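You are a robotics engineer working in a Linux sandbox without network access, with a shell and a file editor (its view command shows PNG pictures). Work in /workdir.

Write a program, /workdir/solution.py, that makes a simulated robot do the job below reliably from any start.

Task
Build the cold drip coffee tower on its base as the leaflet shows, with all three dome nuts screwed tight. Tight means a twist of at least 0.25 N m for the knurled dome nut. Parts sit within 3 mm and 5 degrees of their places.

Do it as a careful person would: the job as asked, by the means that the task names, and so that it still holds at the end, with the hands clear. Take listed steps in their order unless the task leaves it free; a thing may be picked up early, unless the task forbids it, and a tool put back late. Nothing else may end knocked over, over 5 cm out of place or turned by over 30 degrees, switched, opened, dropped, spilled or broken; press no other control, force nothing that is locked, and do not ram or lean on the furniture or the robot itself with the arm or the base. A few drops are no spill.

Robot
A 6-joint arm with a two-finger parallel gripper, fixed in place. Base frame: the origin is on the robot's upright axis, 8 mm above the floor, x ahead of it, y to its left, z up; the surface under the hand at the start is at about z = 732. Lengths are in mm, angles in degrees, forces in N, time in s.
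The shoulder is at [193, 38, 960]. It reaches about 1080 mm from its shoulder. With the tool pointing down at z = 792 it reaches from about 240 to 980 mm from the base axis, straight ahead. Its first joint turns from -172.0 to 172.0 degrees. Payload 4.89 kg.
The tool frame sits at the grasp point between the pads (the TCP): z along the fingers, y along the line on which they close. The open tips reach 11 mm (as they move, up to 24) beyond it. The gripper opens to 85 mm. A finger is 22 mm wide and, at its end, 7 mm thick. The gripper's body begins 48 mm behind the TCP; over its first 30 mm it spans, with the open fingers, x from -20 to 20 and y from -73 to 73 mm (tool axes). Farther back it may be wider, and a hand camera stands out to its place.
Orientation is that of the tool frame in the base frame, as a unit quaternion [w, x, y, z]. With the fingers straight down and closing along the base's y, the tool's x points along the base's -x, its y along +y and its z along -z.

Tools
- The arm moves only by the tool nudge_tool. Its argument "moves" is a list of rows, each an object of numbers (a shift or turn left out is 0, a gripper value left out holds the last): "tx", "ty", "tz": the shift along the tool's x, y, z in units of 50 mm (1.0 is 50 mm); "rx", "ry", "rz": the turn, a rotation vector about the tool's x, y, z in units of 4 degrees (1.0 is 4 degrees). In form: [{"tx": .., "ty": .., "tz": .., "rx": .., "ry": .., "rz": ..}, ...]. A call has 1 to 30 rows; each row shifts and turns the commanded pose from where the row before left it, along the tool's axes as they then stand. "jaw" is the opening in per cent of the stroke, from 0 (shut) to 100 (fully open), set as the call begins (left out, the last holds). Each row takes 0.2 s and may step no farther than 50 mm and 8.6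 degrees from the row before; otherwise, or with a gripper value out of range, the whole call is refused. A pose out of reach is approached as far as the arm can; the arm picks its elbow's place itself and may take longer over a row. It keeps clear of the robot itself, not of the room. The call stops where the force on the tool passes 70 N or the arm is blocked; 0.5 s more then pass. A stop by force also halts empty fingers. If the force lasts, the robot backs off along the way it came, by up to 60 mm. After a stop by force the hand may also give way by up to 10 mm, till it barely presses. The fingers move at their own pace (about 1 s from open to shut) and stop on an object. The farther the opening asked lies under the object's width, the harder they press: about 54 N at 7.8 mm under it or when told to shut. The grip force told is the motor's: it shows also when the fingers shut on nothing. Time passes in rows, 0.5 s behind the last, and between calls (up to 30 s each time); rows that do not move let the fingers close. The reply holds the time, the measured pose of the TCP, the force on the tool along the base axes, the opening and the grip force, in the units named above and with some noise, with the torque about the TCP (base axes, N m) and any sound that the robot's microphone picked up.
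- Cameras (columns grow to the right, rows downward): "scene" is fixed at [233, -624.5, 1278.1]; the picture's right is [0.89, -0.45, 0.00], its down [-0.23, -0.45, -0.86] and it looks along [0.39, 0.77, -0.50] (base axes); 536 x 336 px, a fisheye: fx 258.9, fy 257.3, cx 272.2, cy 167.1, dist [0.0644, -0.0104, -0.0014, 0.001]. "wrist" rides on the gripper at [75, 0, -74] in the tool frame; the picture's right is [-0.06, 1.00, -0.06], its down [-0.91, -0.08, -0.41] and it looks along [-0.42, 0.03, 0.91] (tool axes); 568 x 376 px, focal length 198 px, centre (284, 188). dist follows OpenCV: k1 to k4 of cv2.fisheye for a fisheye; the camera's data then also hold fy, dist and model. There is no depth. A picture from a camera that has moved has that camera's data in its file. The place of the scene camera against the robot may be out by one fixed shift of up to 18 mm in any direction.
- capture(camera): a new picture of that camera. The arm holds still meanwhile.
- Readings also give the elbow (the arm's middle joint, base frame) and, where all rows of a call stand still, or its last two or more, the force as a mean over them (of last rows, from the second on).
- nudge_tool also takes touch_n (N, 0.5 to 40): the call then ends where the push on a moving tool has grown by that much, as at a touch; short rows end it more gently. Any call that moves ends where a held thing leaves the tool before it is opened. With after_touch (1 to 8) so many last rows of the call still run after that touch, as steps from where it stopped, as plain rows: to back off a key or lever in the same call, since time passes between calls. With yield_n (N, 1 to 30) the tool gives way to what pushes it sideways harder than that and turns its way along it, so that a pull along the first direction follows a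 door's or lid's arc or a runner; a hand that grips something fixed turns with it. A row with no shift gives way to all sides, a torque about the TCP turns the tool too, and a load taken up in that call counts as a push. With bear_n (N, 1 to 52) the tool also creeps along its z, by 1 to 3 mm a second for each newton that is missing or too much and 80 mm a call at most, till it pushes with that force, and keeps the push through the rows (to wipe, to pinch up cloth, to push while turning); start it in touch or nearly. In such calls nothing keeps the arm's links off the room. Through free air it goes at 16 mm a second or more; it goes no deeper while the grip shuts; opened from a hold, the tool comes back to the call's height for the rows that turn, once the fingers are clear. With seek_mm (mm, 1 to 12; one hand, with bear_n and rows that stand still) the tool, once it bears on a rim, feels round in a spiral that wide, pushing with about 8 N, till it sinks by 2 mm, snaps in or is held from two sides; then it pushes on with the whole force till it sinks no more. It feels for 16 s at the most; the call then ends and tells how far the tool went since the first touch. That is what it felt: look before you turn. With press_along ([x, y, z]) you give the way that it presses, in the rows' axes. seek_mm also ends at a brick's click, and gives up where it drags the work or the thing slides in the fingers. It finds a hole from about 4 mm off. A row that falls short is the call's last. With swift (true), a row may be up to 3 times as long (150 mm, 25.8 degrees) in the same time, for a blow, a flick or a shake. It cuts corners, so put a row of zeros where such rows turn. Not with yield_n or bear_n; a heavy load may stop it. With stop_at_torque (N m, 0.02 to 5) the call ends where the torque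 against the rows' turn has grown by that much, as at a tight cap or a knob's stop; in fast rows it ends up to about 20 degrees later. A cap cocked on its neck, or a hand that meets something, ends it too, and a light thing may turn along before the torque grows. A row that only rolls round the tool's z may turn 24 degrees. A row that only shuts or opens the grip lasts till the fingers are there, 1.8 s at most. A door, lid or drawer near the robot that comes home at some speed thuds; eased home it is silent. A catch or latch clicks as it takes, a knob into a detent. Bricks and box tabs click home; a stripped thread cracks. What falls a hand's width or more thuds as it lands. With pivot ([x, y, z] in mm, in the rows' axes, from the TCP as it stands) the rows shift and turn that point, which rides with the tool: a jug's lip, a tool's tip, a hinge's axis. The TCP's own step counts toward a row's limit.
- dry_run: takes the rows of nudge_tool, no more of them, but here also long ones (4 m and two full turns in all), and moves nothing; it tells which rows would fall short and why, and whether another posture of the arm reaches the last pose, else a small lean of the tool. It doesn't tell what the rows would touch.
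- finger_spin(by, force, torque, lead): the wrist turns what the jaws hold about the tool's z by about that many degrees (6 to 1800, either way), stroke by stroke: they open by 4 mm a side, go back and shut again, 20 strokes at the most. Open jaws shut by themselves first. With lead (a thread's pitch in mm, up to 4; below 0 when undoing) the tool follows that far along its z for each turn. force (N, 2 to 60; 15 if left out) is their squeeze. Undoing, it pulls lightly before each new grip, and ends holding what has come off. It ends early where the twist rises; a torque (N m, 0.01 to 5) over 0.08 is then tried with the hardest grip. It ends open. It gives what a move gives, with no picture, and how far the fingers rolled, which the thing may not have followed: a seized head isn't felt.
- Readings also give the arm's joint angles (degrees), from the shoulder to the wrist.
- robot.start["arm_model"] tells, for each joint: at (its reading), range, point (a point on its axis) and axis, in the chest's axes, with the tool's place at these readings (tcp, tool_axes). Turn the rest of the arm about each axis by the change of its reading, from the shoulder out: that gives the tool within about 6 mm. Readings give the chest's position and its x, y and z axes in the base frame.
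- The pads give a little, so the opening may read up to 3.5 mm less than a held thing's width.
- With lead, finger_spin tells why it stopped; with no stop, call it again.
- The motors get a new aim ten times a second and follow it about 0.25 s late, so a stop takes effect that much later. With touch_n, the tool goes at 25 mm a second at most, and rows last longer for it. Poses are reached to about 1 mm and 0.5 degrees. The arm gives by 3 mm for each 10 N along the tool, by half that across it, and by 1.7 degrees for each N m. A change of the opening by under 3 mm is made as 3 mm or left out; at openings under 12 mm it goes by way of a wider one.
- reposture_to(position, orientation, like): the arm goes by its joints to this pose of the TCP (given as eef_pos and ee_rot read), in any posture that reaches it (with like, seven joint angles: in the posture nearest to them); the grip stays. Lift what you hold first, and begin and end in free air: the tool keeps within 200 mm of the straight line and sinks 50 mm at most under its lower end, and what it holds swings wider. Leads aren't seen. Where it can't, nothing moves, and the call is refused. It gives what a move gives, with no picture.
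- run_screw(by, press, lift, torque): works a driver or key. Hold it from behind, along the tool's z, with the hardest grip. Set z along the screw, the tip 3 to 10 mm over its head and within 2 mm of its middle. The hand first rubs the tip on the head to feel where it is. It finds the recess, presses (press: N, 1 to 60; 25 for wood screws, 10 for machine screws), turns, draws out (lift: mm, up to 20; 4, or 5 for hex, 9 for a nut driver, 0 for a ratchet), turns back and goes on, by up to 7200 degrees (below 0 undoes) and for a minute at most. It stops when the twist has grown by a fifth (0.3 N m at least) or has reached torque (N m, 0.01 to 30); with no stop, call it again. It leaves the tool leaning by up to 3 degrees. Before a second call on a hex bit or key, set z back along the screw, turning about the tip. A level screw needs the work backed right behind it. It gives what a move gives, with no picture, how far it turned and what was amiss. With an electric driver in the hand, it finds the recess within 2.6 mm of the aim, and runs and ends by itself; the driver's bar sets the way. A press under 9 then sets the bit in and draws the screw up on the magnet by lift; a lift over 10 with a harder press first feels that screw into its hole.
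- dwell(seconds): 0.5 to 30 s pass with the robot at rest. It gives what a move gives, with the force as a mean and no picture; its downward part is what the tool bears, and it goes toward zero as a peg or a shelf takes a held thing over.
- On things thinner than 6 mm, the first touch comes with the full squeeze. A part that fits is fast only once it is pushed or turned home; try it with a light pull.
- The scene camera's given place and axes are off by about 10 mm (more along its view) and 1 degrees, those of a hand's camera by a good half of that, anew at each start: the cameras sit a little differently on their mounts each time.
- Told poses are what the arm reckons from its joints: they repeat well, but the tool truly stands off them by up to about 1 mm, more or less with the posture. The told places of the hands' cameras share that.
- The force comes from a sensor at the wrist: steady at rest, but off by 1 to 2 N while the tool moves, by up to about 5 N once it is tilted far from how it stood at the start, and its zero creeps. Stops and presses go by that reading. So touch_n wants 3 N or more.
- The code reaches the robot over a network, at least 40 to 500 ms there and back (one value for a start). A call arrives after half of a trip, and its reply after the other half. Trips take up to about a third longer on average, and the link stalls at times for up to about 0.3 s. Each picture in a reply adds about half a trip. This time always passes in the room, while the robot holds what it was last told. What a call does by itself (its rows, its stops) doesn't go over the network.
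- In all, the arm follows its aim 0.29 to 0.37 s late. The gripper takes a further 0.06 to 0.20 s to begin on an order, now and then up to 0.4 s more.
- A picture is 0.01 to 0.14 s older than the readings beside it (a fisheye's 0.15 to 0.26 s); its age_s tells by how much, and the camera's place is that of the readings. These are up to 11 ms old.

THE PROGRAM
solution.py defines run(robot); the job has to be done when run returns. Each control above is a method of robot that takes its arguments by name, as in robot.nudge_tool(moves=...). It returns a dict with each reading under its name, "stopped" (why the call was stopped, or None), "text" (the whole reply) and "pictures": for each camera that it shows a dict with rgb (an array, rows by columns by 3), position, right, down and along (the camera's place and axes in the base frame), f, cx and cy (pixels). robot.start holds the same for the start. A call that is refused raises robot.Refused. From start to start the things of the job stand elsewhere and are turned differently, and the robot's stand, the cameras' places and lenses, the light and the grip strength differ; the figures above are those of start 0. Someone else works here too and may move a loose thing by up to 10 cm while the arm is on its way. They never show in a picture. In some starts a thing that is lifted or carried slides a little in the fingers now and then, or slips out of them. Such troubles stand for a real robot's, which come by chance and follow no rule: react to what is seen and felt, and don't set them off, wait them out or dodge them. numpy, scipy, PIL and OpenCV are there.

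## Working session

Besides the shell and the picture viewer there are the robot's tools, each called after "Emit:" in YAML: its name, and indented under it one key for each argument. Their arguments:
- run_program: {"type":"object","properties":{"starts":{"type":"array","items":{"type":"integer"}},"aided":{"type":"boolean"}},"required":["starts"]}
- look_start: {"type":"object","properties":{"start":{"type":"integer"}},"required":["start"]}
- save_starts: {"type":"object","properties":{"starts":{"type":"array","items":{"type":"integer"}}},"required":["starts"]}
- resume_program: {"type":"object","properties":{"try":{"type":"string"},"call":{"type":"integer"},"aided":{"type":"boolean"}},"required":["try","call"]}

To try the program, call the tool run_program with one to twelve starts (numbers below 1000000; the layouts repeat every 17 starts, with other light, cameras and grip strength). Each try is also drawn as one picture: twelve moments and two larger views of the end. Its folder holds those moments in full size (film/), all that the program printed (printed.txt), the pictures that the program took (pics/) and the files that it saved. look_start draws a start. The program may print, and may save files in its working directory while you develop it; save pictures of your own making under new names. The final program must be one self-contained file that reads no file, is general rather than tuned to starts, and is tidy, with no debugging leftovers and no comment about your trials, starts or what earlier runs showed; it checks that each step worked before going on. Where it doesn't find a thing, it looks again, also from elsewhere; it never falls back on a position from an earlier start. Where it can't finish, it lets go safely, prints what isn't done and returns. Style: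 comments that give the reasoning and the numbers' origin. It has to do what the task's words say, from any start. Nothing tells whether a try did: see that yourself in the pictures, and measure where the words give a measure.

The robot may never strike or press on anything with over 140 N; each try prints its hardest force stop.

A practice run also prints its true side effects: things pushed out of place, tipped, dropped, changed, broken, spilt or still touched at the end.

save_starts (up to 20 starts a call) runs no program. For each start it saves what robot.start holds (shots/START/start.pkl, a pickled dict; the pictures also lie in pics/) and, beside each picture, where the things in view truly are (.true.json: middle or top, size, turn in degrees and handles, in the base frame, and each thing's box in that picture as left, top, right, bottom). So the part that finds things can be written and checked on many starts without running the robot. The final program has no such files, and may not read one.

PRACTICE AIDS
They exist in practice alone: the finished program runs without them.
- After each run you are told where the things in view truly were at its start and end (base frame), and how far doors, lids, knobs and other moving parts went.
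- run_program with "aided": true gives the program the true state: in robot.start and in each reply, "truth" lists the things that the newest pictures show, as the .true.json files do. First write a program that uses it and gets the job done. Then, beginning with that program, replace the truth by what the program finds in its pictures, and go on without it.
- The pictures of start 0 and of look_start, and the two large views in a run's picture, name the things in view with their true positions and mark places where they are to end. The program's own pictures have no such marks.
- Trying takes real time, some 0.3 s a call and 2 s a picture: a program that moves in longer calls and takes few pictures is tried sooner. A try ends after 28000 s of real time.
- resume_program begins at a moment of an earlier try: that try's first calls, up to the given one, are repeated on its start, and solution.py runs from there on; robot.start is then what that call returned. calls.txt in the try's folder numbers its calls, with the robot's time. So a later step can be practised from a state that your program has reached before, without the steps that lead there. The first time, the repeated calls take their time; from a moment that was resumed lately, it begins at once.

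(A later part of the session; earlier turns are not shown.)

Emit:
run_program:
  starts: [232,233,234,235,236,237,238,239,240,241,242]

```text
start 232: the program ran to its end; ended at 1352 s after 560 calls; force stops 0; side effects: none; picture: runs/049_start232/film.png
truly, at the start (base frame, mm): drip flask middle [795.0, -220.0, 774.0], turned 17.0 degrees; tower shelf middle [1077.0, -17.0, 747.0], turned 70.0 degrees; tower shelf middle [959.0, 98.0, 747.0], turned -121.0 degrees; coffee cylinder middle [881.0, -321.0, 769.0], turned 131.0 degrees; ceramic filter middle [699.0, -77.0, 778.0], turned -69.0 degrees; drip spreader middle [648.0, -221.0, 750.0], turned -119.0 degrees; tower pillar middle [889.0, 181.0, 771.0], turned 61.0 degrees; tower pillar middle [747.0, -121.0, 771.0], turned 162.0 degrees; tower pillar middle [906.0, -12.0, 771.0], turned 37.0 degrees; water vessel middle [683.0, -333.0, 779.0], turned -118.0 degrees; tower lid middle [830.0, 56.0, 755.0], turned 177.0 degrees; knurled dome nut middle [680.0, -179.0, 752.0], turned -143.0 degrees; knurled dome nut middle [826.0, -99.0, 752.0], turned -89.0 degrees; knurled dome nut middle [1031.0, 219.0, 752.0], turned -139.0 degrees; filter lid middle [516.0, -285.0, 754.0], turned -81.0 degrees
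truly, at the end (base frame, mm): drip flask middle [827.0, -216.0, 789.0], turned 3.0 degrees; tower shelf middle [812.0, -225.0, 928.0], turned 119.0 degrees; tower shelf middle [840.0, -225.0, 855.0], turned -121.0 degrees; coffee cylinder middle [826.0, -216.0, 855.0], turned 172.0 degrees; drip spreader middle [826.0, -215.0, 887.0], turned -164.0 degrees; tower pillar middle [827.0, -149.0, 892.0], turned 27.0 degrees; tower pillar middle [884.0, -251.0, 892.0], turned 156.0 degrees; tower pillar middle [767.0, -249.0, 892.0], turned 8.0 degrees; water vessel middle [825.0, -217.0, 959.0], turned -106.0 degrees; tower lid middle [825.0, -216.0, 1005.0], turned 151.0 degrees; knurled dome nut middle [884.0, -251.0, 946.0], turned -126.0 degrees; knurled dome nut middle [767.0, -249.0, 946.0], turned -15.0 degrees; knurled dome nut middle [827.0, -149.0, 946.0], turned -152.0 degrees; tower base middle [826.0, -216.0, 845.0], turned -121.0 degrees; drip tower leaflet middle [1151.0, -266.0, 876.0], turned -126.0 degrees
The tower is built.

start 233: the program ran to its end; ended at 1340 s after 581 calls; force stops 0; side effects: none; picture: runs/049_start233/film.png
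truly, at the start (base frame, mm): drip flask middle [793.0, 2.0, 769.0], turned -34.0 degrees; tower shelf middle [1069.0, 40.0, 744.0], turned -114.0 degrees; tower shelf middle [862.0, 119.0, 744.0], turned -120.0 degrees; coffee cylinder middle [767.0, -188.0, 764.0], turned 43.0 degrees; ceramic filter middle [563.0, -198.0, 773.0], turned -144.0 degrees; drip spreader middle [990.0, 183.0, 747.0], turned -160.0 degrees; tower pillar middle [923.0, 215.0, 766.0], turned 114.0 degrees; tower pillar middle [640.0, -115.0, 766.0], turned -35.0 degrees; tower pillar middle [743.0, 104.0, 766.0], turned -160.0 degrees; water vessel middle [659.0, -38.0, 773.0], turned -46.0 degrees; tower lid middle [677.0, -165.0, 751.0], turned 84.0 degrees; knurled dome nut middle [802.0, -256.0, 749.0], turned 80.0 degrees; knurled dome nut middle [921.0, 24.0, 749.0], turned -153.0 degrees; knurled dome nut middle [581.0, -101.0, 749.0], turned 166.0 degrees
truly, at the end (base frame, mm): drip flask middle [848.0, -66.0, 782.0], turned -133.0 degrees; tower shelf middle [845.0, -80.0, 909.0], turned 166.0 degrees; tower shelf middle [845.0, -80.0, 842.0], turned 166.0 degrees; coffee cylinder middle [849.0, -66.0, 842.0], turned -41.0 degrees; drip spreader middle [850.0, -66.0, 871.0], turned 135.0 degrees; tower pillar middle [834.0, -124.0, 875.0], turned 24.0 degrees; tower pillar middle [805.0, -22.0, 875.0], turned -53.0 degrees; tower pillar middle [908.0, -49.0, 875.0], turned 132.0 degrees; water vessel middle [848.0, -65.0, 936.0], turned -41.0 degrees; tower lid middle [848.0, -65.0, 978.0], turned 100.0 degrees; knurled dome nut middle [907.0, -49.0, 924.0], turned 141.0 degrees; knurled dome nut middle [805.0, -23.0, 924.0], turned 28.0 degrees; knurled dome nut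 middle [833.0, -125.0, 925.0], turned -142.0 degrees; tower base middle [849.0, -65.0, 833.0], turned 166.0 degrees; drip tower leaflet middle [1104.0, -233.0, 873.0], turned -121.0 degrees
The tower is built.

start 234: the program ran to its end; ended at 1116 s after 546 calls; force stops 0; side effects: none; picture: runs/049_start234/film.png
truly, at the start (base frame, mm): drip flask middle [588.0, -459.0, 775.0], turned -102.0 degrees; tower shelf middle [868.0, -161.0, 748.0], turned 13.0 degrees; tower shelf middle [793.0, -2.0, 748.0], turned -146.0 degrees; coffee cylinder middle [613.0, -155.0, 770.0], turned -36.0 degrees; ceramic filter middle [459.0, -433.0, 779.0], turned 180.0 degrees; drip spreader middle [367.0, -252.0, 751.0], turned -107.0 degrees; tower pillar middle [601.0, -335.0, 772.0], turned 3.0 degrees; tower pillar middle [395.0, -382.0, 772.0], turned -125.0 degrees; tower pillar middle [670.0, -110.0, 772.0], turned 11.0 degrees; water vessel middle [504.0, -505.0, 779.0], turned 11.0 degrees; tower lid middle [527.0, -356.0, 756.0], turned 136.0 degrees; knurled dome nut middle [631.0, -87.0, 753.0], turned 71.0 degrees; knurled dome nut middle [486.0, -314.0, 753.0], turned -104.0 degrees; knurled dome nut middle [554.0, -233.0, 753.0], turned -10.0 degrees; filter cup middle [352.0, -438.0, 767.0], turned -145.0 degrees; tasting glass middle [343.0, -526.0, 781.0], turned 164.0 degrees
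truly, at the end (base frame, mm): drip flask middle [713.0, -280.0, 789.0], turned -114.0 degrees; tower shelf middle [715.0, -265.0, 926.0], turned -3.0 degrees; tower shelf middle [726.0, -290.0, 854.0], turned -122.0 degrees; coffee cylinder middle [712.0, -281.0, 854.0], turned -47.0 degrees; ceramic filter middle [712.0, -281.0, 866.0], turned -150.0 degrees; drip spreader middle [712.0, -280.0, 885.0], turned -90.0 degrees; tower pillar middle [654.0, -311.0, 890.0], turned -13.0 degrees; tower pillar middle [716.0, -215.0, 890.0], turned -95.0 degrees; tower pillar middle [769.0, -316.0, 890.0], turned 3.0 degrees; water vessel middle [713.0, -281.0, 955.0], turned 42.0 degrees; tower lid middle [713.0, -281.0, 1001.0], turned 155.0 degrees; knurled dome nut middle [769.0, -316.0, 943.0], turned -175.0 degrees; knurled dome nut middle [655.0, -311.0, 943.0], turned 28.0 degrees; knurled dome nut middle [716.0, -215.0, 943.0], turned 116.0 degrees; tower base middle [714.0, -281.0, 844.0], turned -122.0 degrees; drip tower leaflet middle [808.0, -541.0, 882.0], turned -147.0 degrees
The tower is built.

start 235: the program ran to its end; ended at 1282 s after 622 calls; force stops 0; side effects: none; picture: runs/049_start235/film.png
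truly, at the start (base frame, mm): drip flask middle [812.0, -382.0, 768.0], turned -139.0 degrees; tower shelf middle [1105.0, 31.0, 741.0], turned 161.0 degrees; tower shelf middle [940.0, 152.0, 741.0], turned -136.0 degrees; coffee cylinder middle [530.0, -164.0, 763.0], turned -74.0 degrees; ceramic filter middle [780.0, -25.0, 772.0], turned 121.0 degrees; drip spreader middle [722.0, -343.0, 744.0], turned 55.0 degrees; tower pillar middle [733.0, -185.0, 765.0], turned 134.0 degrees; tower pillar middle [794.0, -271.0, 765.0], turned 17.0 degrees; tower pillar middle [793.0, 166.0, 765.0], turned -138.0 degrees; water vessel middle [837.0, -313.0, 772.0], turned -176.0 degrees; tower lid middle [649.0, -121.0, 749.0], turned -2.0 degrees; knurled dome nut middle [731.0, -92.0, 746.0], turned -14.0 degrees; knurled dome nut middle [803.0, 20.0, 746.0], turned 170.0 degrees; knurled dome nut middle [729.0, -272.0, 746.0], turned 40.0 degrees; filter press middle [380.0, -407.0, 756.0], turned -155.0 degrees; filter lid middle [516.0, -276.0, 750.0], turned -90.0 degrees
truly, at the end (base frame, mm): drip flask middle [849.0, -146.0, 781.0], turned -126.0 degrees; tower shelf middle [864.0, -153.0, 915.0], turned -117.0 degrees; tower shelf middle [863.0, -153.0, 845.0], turned -117.0 degrees; coffee cylinder middle [849.0, -146.0, 845.0], turned -71.0 degrees; drip spreader middle [849.0, -145.0, 875.0], turned 44.0 degrees; tower pillar middle [846.0, -81.0, 880.0], turned 176.0 degrees; tower pillar middle [796.0, -181.0, 880.0], turned 29.0 degrees; tower pillar middle [907.0, -175.0, 880.0], turned -167.0 degrees; water vessel middle [850.0, -146.0, 944.0], turned -171.0 degrees; tower lid middle [850.0, -147.0, 989.0], turned 7.0 degrees; knurled dome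 nut middle [908.0, -175.0, 932.0], turned -166.0 degrees; knurled dome nut middle [796.0, -181.0, 932.0], turned 0.0 degrees; knurled dome nut middle [846.0, -81.0, 932.0], turned -91.0 degrees; tower base middle [850.0, -146.0, 835.0], turned -117.0 degrees; drip tower leaflet middle [1082.0, -322.0, 859.0], turned -123.0 degrees
Setback: the flask is not where it was seen
The tower is built.

start 236: the program ran to its end; ended at 1423 s after 628 calls; force stops 0; side effects: none; picture: runs/049_start236/film.png
truly, at the start (base frame, mm): drip flask middle [707.0, -220.0, 772.0], turned 138.0 degrees; tower shelf middle [1072.0, 72.0, 743.0], turned -39.0 degrees; tower shelf middle [923.0, 172.0, 743.0], turned -115.0 degrees; coffee cylinder middle [906.0, -356.0, 767.0], turned 128.0 degrees; ceramic filter middle [882.0, 40.0, 777.0], turned 174.0 degrees; drip spreader middle [799.0, -173.0, 746.0], turned -70.0 degrees; tower pillar middle [804.0, 65.0, 769.0], turned 68.0 degrees; tower pillar middle [690.0, -13.0, 769.0], turned -38.0 degrees; tower pillar middle [611.0, -88.0, 769.0], turned -162.0 degrees; water vessel middle [829.0, -259.0, 777.0], turned -37.0 degrees; tower lid middle [663.0, -142.0, 752.0], turned 50.0 degrees; knurled dome nut middle [1062.0, -85.0, 749.0], turned 134.0 degrees; knurled dome nut middle [595.0, -181.0, 749.0], turned 83.0 degrees; knurled dome nut middle [784.0, -10.0, 749.0], turned 20.0 degrees; filter press middle [413.0, -337.0, 757.0], turned -108.0 degrees; filter plate middle [461.0, -464.0, 745.0], turned -87.0 degrees
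truly, at the end (base frame, mm): drip flask middle [829.0, -211.0, 787.0], turned 131.0 degrees; tower shelf middle [842.0, -220.0, 936.0], turned -121.0 degrees; tower shelf middle [842.0, -220.0, 858.0], turned -121.0 degrees; coffee cylinder middle [826.0, -210.0, 858.0], turned 61.0 degrees; drip spreader middle [826.0, -210.0, 891.0], turned -76.0 degrees; tower pillar middle [828.0, -140.0, 897.0], turned 22.0 degrees; tower pillar middle [888.0, -247.0, 897.0], turned -72.0 degrees; tower pillar middle [765.0, -245.0, 897.0], turned 162.0 degrees; water vessel middle [827.0, -211.0, 967.0], turned -36.0 degrees; tower lid middle [827.0, -211.0, 1017.0], turned 48.0 degrees; knurled dome nut middle [829.0, -140.0, 954.0], turned 64.0 degrees; knurled dome nut middle [889.0, -248.0, 954.0], turned 61.0 degrees; knurled dome nut middle [765.0, -246.0, 954.0], turned -29.0 degrees; tower base middle [828.0, -211.0, 847.0], turned -121.0 degrees
Setback: the shelf is not where it was seen
The tower is built.

start 237: the program ran to its end; ended at 1300 s after 573 calls; force stops 0; side effects: none; picture: runs/049_start237/film.png
truly, at the start (base frame, mm): drip flask middle [821.0, -52.0, 766.0], turned -78.0 degrees; tower shelf middle [1075.0, -68.0, 739.0], turned 44.0 degrees; tower shelf middle [960.0, 112.0, 739.0], turned -114.0 degrees; coffee cylinder middle [797.0, -356.0, 761.0], turned 33.0 degrees; ceramic filter middle [860.0, 17.0, 770.0], turned 172.0 degrees; drip spreader middle [955.0, -38.0, 742.0], turned -179.0 degrees; tower pillar middle [691.0, -258.0, 763.0], turned -169.0 degrees; tower pillar middle [985.0, 20.0, 763.0], turned 110.0 degrees; tower pillar middle [882.0, -366.0, 763.0], turned 73.0 degrees; water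 vessel middle [679.0, -94.0, 770.0], turned 63.0 degrees; tower lid middle [839.0, -273.0, 747.0], turned -68.0 degrees; knurled dome nut middle [742.0, -177.0, 744.0], turned 55.0 degrees; knurled dome nut middle [619.0, -191.0, 744.0], turned -5.0 degrees; knurled dome nut middle [775.0, 56.0, 744.0], turned 73.0 degrees; filter lid middle [508.0, -299.0, 747.0], turned -94.0 degrees; filter press middle [404.0, -387.0, 753.0], turned -123.0 degrees
truly, at the end (base frame, mm): drip flask middle [856.0, -123.0, 780.0], turned -49.0 degrees; tower shelf middle [853.0, -139.0, 918.0], turned 171.0 degrees; tower shelf middle [853.0, -139.0, 845.0], turned 171.0 degrees; coffee cylinder middle [855.0, -123.0, 845.0], turned 31.0 degrees; drip spreader middle [854.0, -122.0, 877.0], turned 180.0 degrees; tower pillar middle [918.0, -99.0, 882.0], turned -124.0 degrees; tower pillar middle [846.0, -188.0, 882.0], turned 121.0 degrees; tower pillar middle [804.0, -81.0, 882.0], turned 110.0 degrees; water vessel middle [855.0, -124.0, 947.0], turned 67.0 degrees; tower lid middle [856.0, -123.0, 993.0], turned -42.0 degrees; knurled dome nut middle [846.0, -189.0, 935.0], turned 6.0 degrees; knurled dome nut middle [918.0, -99.0, 935.0], turned -36.0 degrees; knurled dome nut middle [804.0, -82.0, 935.0], turned 15.0 degrees; tower base middle [856.0, -123.0, 835.0], turned -69.0 degrees
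The tower is built.

start 238: the program ran to its end; ended at 1387 s after 567 calls; force stops 0; side effects: none; picture: runs/049_start238/film.png
truly, at the start (base frame, mm): drip flask middle [621.0, -158.0, 764.0], turned 141.0 degrees; tower shelf middle [1107.0, 70.0, 738.0], turned 38.0 degrees; tower shelf middle [909.0, 151.0, 738.0], turned -104.0 degrees; coffee cylinder middle [784.0, -268.0, 760.0], turned -12.0 degrees; ceramic filter middle [631.0, -227.0, 768.0], turned -36.0 degrees; drip spreader middle [530.0, -142.0, 741.0], turned 33.0 degrees; tower pillar middle [762.0, 86.0, 761.0], turned 111.0 degrees; tower pillar middle [1049.0, -1.0, 761.0], turned -123.0 degrees; tower pillar middle [683.0, -267.0, 761.0], turned 42.0 degrees; water vessel middle [740.0, -191.0, 769.0], turned 141.0 degrees; tower lid middle [777.0, -16.0, 746.0], turned 120.0 degrees; knurled dome nut middle [694.0, 47.0, 743.0], turned -98.0 degrees; knurled dome nut middle [835.0, 226.0, 743.0], turned 14.0 degrees; knurled dome nut middle [658.0, 4.0, 743.0], turned -172.0 degrees
truly, at the end (base frame, mm): drip flask middle [881.0, -132.0, 778.0], turned 94.0 degrees; tower shelf middle [890.0, -120.0, 914.0], turned -38.0 degrees; tower shelf middle [887.0, -148.0, 843.0], turned -158.0 degrees; coffee cylinder middle [881.0, -133.0, 843.0], turned 0.0 degrees; drip spreader middle [881.0, -132.0, 873.0], turned 53.0 degrees; tower pillar middle [920.0, -81.0, 878.0], turned 81.0 degrees; tower pillar middle [815.0, -123.0, 878.0], turned -129.0 degrees; tower pillar middle [905.0, -192.0, 878.0], turned 57.0 degrees; water vessel middle [880.0, -133.0, 943.0], turned 155.0 degrees; tower lid middle [881.0, -134.0, 988.0], turned 118.0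 degrees; knurled dome nut middle [920.0, -81.0, 931.0], turned -167.0 degrees; knurled dome nut middle [815.0, -124.0, 931.0], turned -72.0 degrees; knurled dome nut middle [905.0, -193.0, 931.0], turned 118.0 degrees; tower base middle [880.0, -132.0, 833.0], turned -158.0 degrees; drip tower leaflet middle [1065.0, -301.0, 857.0], turned -139.0 degrees
The tower is built.

start 239: the program ran to its end; ended at 1272 s after 559 calls; force stops 0; side effects: none; picture: runs/049_start239/film.png
truly, at the start (base frame, mm): drip flask middle [735.0, -324.0, 773.0], turned 99.0 degrees; tower shelf middle [1001.0, 81.0, 747.0], turned 101.0 degrees; tower shelf middle [866.0, 122.0, 747.0], turned -134.0 degrees; coffee cylinder middle [652.0, -120.0, 769.0], turned -114.0 degrees; ceramic filter middle [550.0, -234.0, 777.0], turned 8.0 degrees; drip spreader middle [754.0, 52.0, 750.0], turned 68.0 degrees; tower pillar middle [830.0, 252.0, 771.0], turned 177.0 degrees; tower pillar middle [705.0, 41.0, 771.0], turned 158.0 degrees; tower pillar middle [796.0, -256.0, 771.0], turned 174.0 degrees; water vessel middle [602.0, -199.0, 778.0], turned -107.0 degrees; tower lid middle [509.0, -184.0, 755.0], turned 158.0 degrees; knurled dome nut middle [587.0, -53.0, 752.0], turned -12.0 degrees; knurled dome nut middle [513.0, -127.0, 752.0], turned -69.0 degrees; knurled dome nut middle [739.0, 158.0, 752.0], turned -9.0 degrees; filter lid middle [434.0, -271.0, 755.0], turned -78.0 degrees; tower base middle [829.0, -117.0, 840.0], turned -163.0 degrees
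truly, at the end (base frame, mm): drip flask middle [830.0, -119.0, 787.0], turned 171.0 degrees; tower shelf middle [814.0, -115.0, 919.0], turned 76.0 degrees; tower shelf middle [833.0, -134.0, 850.0], turned -164.0 degrees; coffee cylinder middle [829.0, -119.0, 850.0], turned -112.0 degrees; ceramic filter middle [829.0, -119.0, 861.0], turned -1.0 degrees; drip spreader middle [829.0, -120.0, 880.0], turned 65.0 degrees; tower pillar middle [847.0, -180.0, 885.0], turned 145.0 degrees; tower pillar middle [873.0, -73.0, 885.0], turned 156.0 degrees; tower pillar middle [767.0, -103.0, 885.0], turned 174.0 degrees; water vessel middle [829.0, -120.0, 948.0], turned -96.0 degrees; tower lid middle [829.0, -119.0, 992.0], turned 176.0 degrees; knurled dome nut middle [873.0, -73.0, 936.0], turned -124.0 degrees; knurled dome nut middle [767.0, -103.0, 936.0], turned -130.0 degrees; knurled dome nut middle [846.0, -180.0, 936.0], turned -148.0 degrees; tower base middle [829.0, -119.0, 840.0], turned -164.0 degrees; drip tower leaflet middle [1056.0, -257.0, 870.0], turned -129.0 degrees
The tower is built.

start 240: the program ran to its end; ended at 1392 s after 611 calls; force stops 0; side effects: none; picture: runs/049_start240/film.png
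truly, at the start (base frame, mm): drip flask middle [763.0, -20.0, 776.0], turned 105.0 degrees; tower shelf middle [982.0, 7.0, 748.0], turned -163.0 degrees; tower shelf middle [852.0, 163.0, 748.0], turned 129.0 degrees; coffee cylinder middle [676.0, -285.0, 770.0], turned 157.0 degrees; ceramic filter middle [676.0, -41.0, 780.0], turned -31.0 degrees; drip spreader middle [978.0, 182.0, 751.0], turned -156.0 degrees; tower pillar middle [788.0, -218.0, 773.0], turned -158.0 degrees; tower pillar middle [764.0, 54.0, 773.0], turned -117.0 degrees; tower pillar middle [689.0, 37.0, 773.0], turned -85.0 degrees; water vessel middle [624.0, -154.0, 780.0], turned -128.0 degrees; tower lid middle [526.0, -209.0, 756.0], turned -116.0 degrees; knurled dome nut middle [776.0, -304.0, 753.0], turned -20.0 degrees; knurled dome nut middle [823.0, 20.0, 753.0], turned -21.0 degrees; knurled dome nut middle [730.0, -84.0, 753.0], turned -144.0 degrees; filter cup middle [572.0, -340.0, 765.0], turned -127.0 degrees; filter lid middle [448.0, -338.0, 755.0], turned -102.0 degrees
truly, at the end (base frame, mm): drip flask middle [869.0, -114.0, 790.0], turned 52.0 degrees; tower shelf middle [876.0, -128.0, 931.0], turned -152.0 degrees; tower shelf middle [852.0, -113.0, 857.0], turned 88.0 degrees; coffee cylinder middle [869.0, -114.0, 857.0], turned -175.0 degrees; drip spreader middle [869.0, -114.0, 889.0], turned -178.0 degrees; tower pillar middle [800.0, -111.0, 894.0], turned 178.0 degrees; tower pillar middle [904.0, -56.0, 894.0], turned -139.0 degrees; tower pillar middle [900.0, -173.0, 894.0], turned -120.0 degrees; water vessel middle [868.0, -114.0, 962.0], turned -119.0 degrees; tower lid middle [868.0, -114.0, 1009.0], turned -99.0 degrees; knurled dome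 nut middle [900.0, -174.0, 949.0], turned -91.0 degrees; knurled dome nut middle [904.0, -56.0, 949.0], turned -106.0 degrees; knurled dome nut middle [800.0, -112.0, 949.0], turned 99.0 degrees; tower base middle [868.0, -114.0, 847.0], turned -152.0 degrees; drip tower leaflet middle [1093.0, -246.0, 869.0], turned -140.0 degrees
Setback: the flask is not where it was seen
The tower is built.

start 241: the program ran to its end; ended at 1310 s after 551 calls; force stops 0; side effects: none; picture: runs/049_start241/film.png
truly, at the start (base frame, mm): drip flask middle [697.0, -463.0, 770.0], turned -168.0 degrees; tower shelf middle [1015.0, -157.0, 743.0], turned 35.0 degrees; tower shelf middle [891.0, -72.0, 743.0], turned -165.0 degrees; coffee cylinder middle [598.0, -480.0, 765.0], turned 16.0 degrees; ceramic filter middle [873.0, -213.0, 774.0], turned 96.0 degrees; drip spreader middle [726.0, -124.0, 746.0], turned -60.0 degrees; tower pillar middle [670.0, -345.0, 767.0], turned -120.0 degrees; tower pillar middle [638.0, -264.0, 767.0], turned -86.0 degrees; tower pillar middle [583.0, -327.0, 767.0], turned -172.0 degrees; water vessel middle [545.0, -430.0, 774.0], turned -154.0 degrees; tower lid middle [468.0, -307.0, 751.0], turned 122.0 degrees; knurled dome nut middle [940.0, -305.0, 748.0], turned -135.0 degrees; knurled dome nut middle [601.0, -158.0, 748.0], turned 129.0 degrees; knurled dome nut middle [524.0, -270.0, 748.0], turned 14.0 degrees
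truly, at the end (base frame, mm): drip flask middle [796.0, -354.0, 783.0], turned 145.0 degrees; tower shelf middle [782.0, -348.0, 918.0], turned 67.0 degrees; tower shelf middle [799.0, -370.0, 847.0], turned -173.0 degrees; coffee cylinder middle [797.0, -354.0, 847.0], turned 41.0 degrees; drip spreader middle [796.0, -354.0, 878.0], turned -67.0 degrees; tower pillar middle [736.0, -330.0, 883.0], turned -119.0 degrees; tower pillar middle [848.0, -315.0, 883.0], turned -78.0 degrees; tower pillar middle [804.0, -419.0, 883.0], turned -168.0 degrees; water vessel middle [796.0, -354.0, 947.0], turned -131.0 degrees; tower lid middle [795.0, -354.0, 992.0], turned 141.0 degrees; knurled dome nut middle [736.0, -329.0, 935.0], turned 137.0 degrees; knurled dome nut middle [804.0, -419.0, 935.0], turned 5.0 degrees; knurled dome nut middle [848.0, -315.0, 935.0], turned -122.0 degrees; tower base middle [796.0, -354.0, 837.0], turned -173.0 degrees; drip tower leaflet middle [987.0, -491.0, 876.0], turned -147.0 degrees
The tower is built.

start 242: the program ran to its end; ended at 1185 s after 548 calls; force stops 0; side effects: none; picture: runs/049_start242/film.png
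truly, at the start (base frame, mm): drip flask middle [838.0, -167.0, 767.0], turned -101.0 degrees; tower shelf middle [1014.0, 215.0, 739.0], turned -135.0 degrees; tower shelf middle [836.0, 292.0, 739.0], turned -3.0 degrees; coffee cylinder middle [906.0, -193.0, 761.0], turned -160.0 degrees; ceramic filter middle [815.0, 148.0, 771.0], turned 116.0 degrees; drip spreader middle [768.0, -224.0, 742.0], turned 49.0 degrees; tower pillar middle [788.0, -50.0, 764.0], turned -140.0 degrees; tower pillar middle [672.0, -97.0, 764.0], turned -173.0 degrees; tower pillar middle [624.0, -49.0, 764.0], turned 121.0 degrees; water vessel middle [731.0, 29.0, 771.0], turned -44.0 degrees; tower lid middle [637.0, -191.0, 747.0], turned -79.0 degrees; knurled dome nut middle [752.0, 155.0, 744.0], turned -108.0 degrees; knurled dome nut middle [817.0, 82.0, 744.0], turned 78.0 degrees; knurled dome nut middle [588.0, -67.0, 744.0], turned 7.0 degrees
truly, at the end (base frame, mm): drip flask middle [872.0, -14.0, 781.0], turned -125.0 degrees; tower shelf middle [885.0, -24.0, 920.0], turned -127.0 degrees; tower shelf middle [874.0, 2.0, 847.0], turned -6.0 degrees; coffee cylinder middle [873.0, -14.0, 847.0], turned -124.0 degrees; ceramic filter middle [873.0, -14.0, 859.0], turned 118.0 degrees; drip spreader middle [873.0, -13.0, 878.0], turned 77.0 degrees; tower pillar middle [879.0, 52.0, 883.0], turned -123.0 degrees; tower pillar middle [811.0, -41.0, 883.0], turned 148.0 degrees; water vessel middle [872.0, -14.0, 950.0], turned -48.0 degrees; tower lid middle [872.0, -14.0, 996.0], turned -61.0 degrees; knurled dome nut middle [879.0, 53.0, 938.0], turned -177.0 degrees; knurled dome nut middle [810.0, -41.0, 938.0], turned 70.0 degrees; knurled dome nut middle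 [926.0, -54.0, 938.0], turned -50.0 degrees; tower base middle [872.0, -14.0, 837.0], turned -127.0 degrees; drip tower leaflet middle [1175.0, -38.0, 860.0], turned -116.0 degrees
The tower is built.
```

View /workdir/runs/049_start236/film.png

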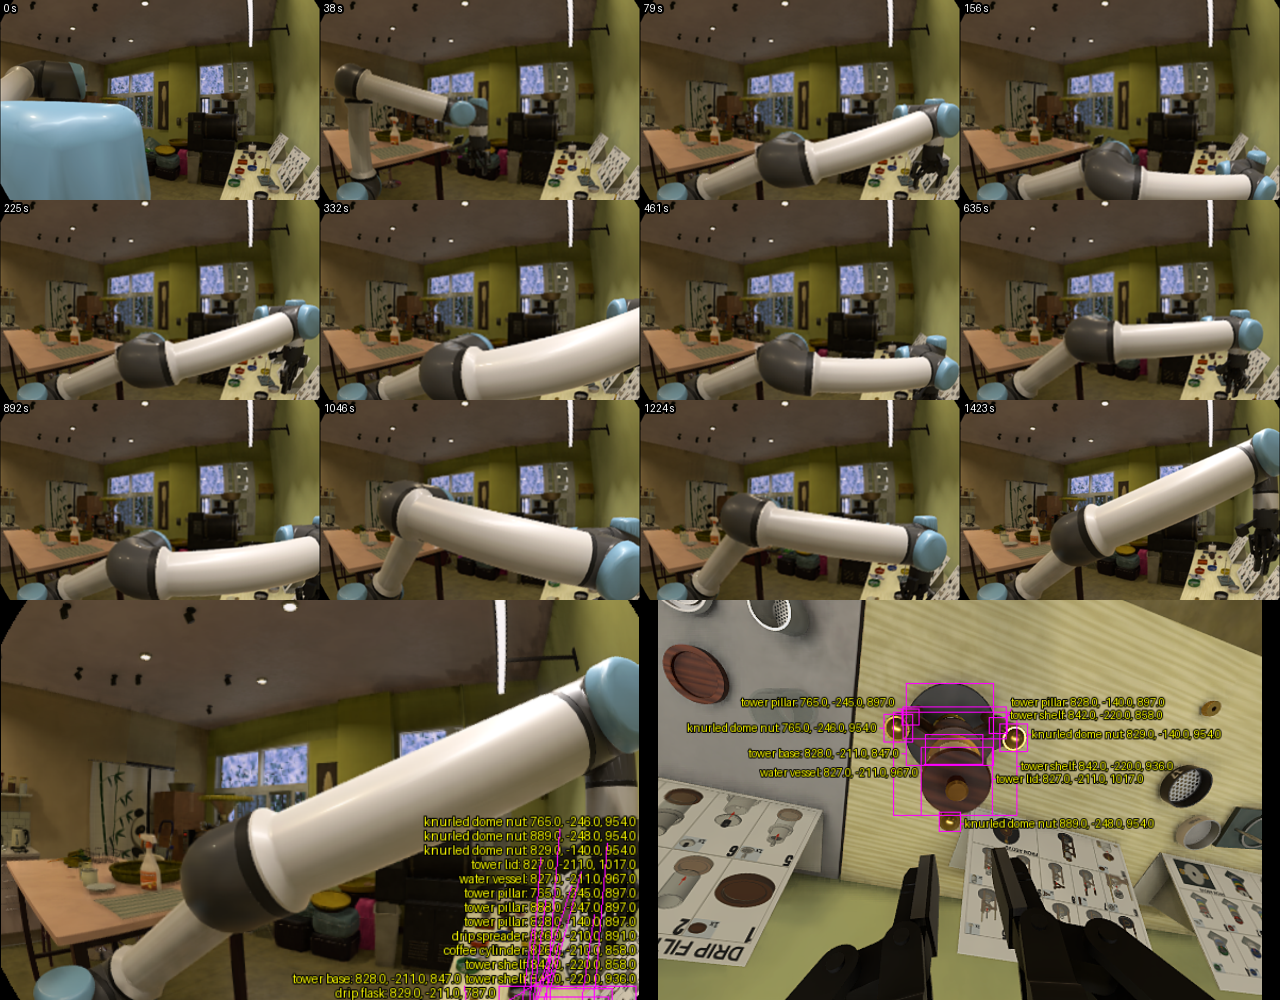

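```bash
cd /workdir && ls runs/049_start236 runs/049_start236/film; sed -n 400,403p runs/049_start236/calls.txt | cut -c1-400; cat raw.py | head -40
```

```text
runs/049_start236:
calls.txt
film
film.png
pics
printed.txt
solution.py

runs/049_start236/film:
00_0s.png
01_38s.png
02_79s.png
03_156s.png
04_225s.png
05_332s.png
06_461s.png
07_635s.png
08_892s.png
09_1046s.png
10_1224s.png
11_1423s.png
400 875.3 s nudge_tool
401 877.8 s nudge_tool
402 882.4 s nudge_tool
403 886.5 s nudge_tool
# Replays the pictures of a try that left no log.
from off import *
import json,resource
def cam(p): return Rotation.from_matrix(np.array([p[k] for k in ('right','down','along')],float).T).as_matrix()
class Raw:
    def __init__(s,name,start):
        s.start=pickle.load(open(f'shots/{start}/start.pkl','rb'));s.j=Job(s);a=s.j.arm;p=s.start['pictures']['wrist']
        s.R=a.tool.T@cam(p);s.t=(np.array(p['position'])-a.tcp)@a.tool
        s.F=sorted(glob.glob(f'runs/{name}/pics/*_wrist.png'),key=lambda f:(len(f),f))[1:];s.i=0
        s.T=[o for c in ('scene','wrist') for o in json.load(open(f'shots/{start}/pics/000_{c}.true.json'))['things']]
        def nxt(*a): s.i+=1;return s.view(s.i-1)
        s.j.view_from=nxt;s.opening=85.1
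    def view(s,i):
        p=json.load(open(s.F[i][:-3]+'json'));p['rgb']=np.array(Image.open(s.F[i]).convert('RGB'));tool=cam(p)@s.R.T
        return View(p,s.j.arm.mount,np.array(p['position'])-tool@s.t,tool,s.opening)
def mem(): return resource.getrusage(0).ru_maxrss//1024
def looks(j,body,views):
    views=best_views(views,body.middle,8);r,z,bounds=MATERIALS[body.shape];seen=tones(body,views,r,z);tone=np.median(seen,(0,1));red,green,blue=tone-j.grey_tone
    return 'm%.2f'%match(body,views,others=[j.base])[0],np.array([(tone-j.bench_tone).mean(),red-green,green-blue,np.median(seen.mean(2).std(1))])
```

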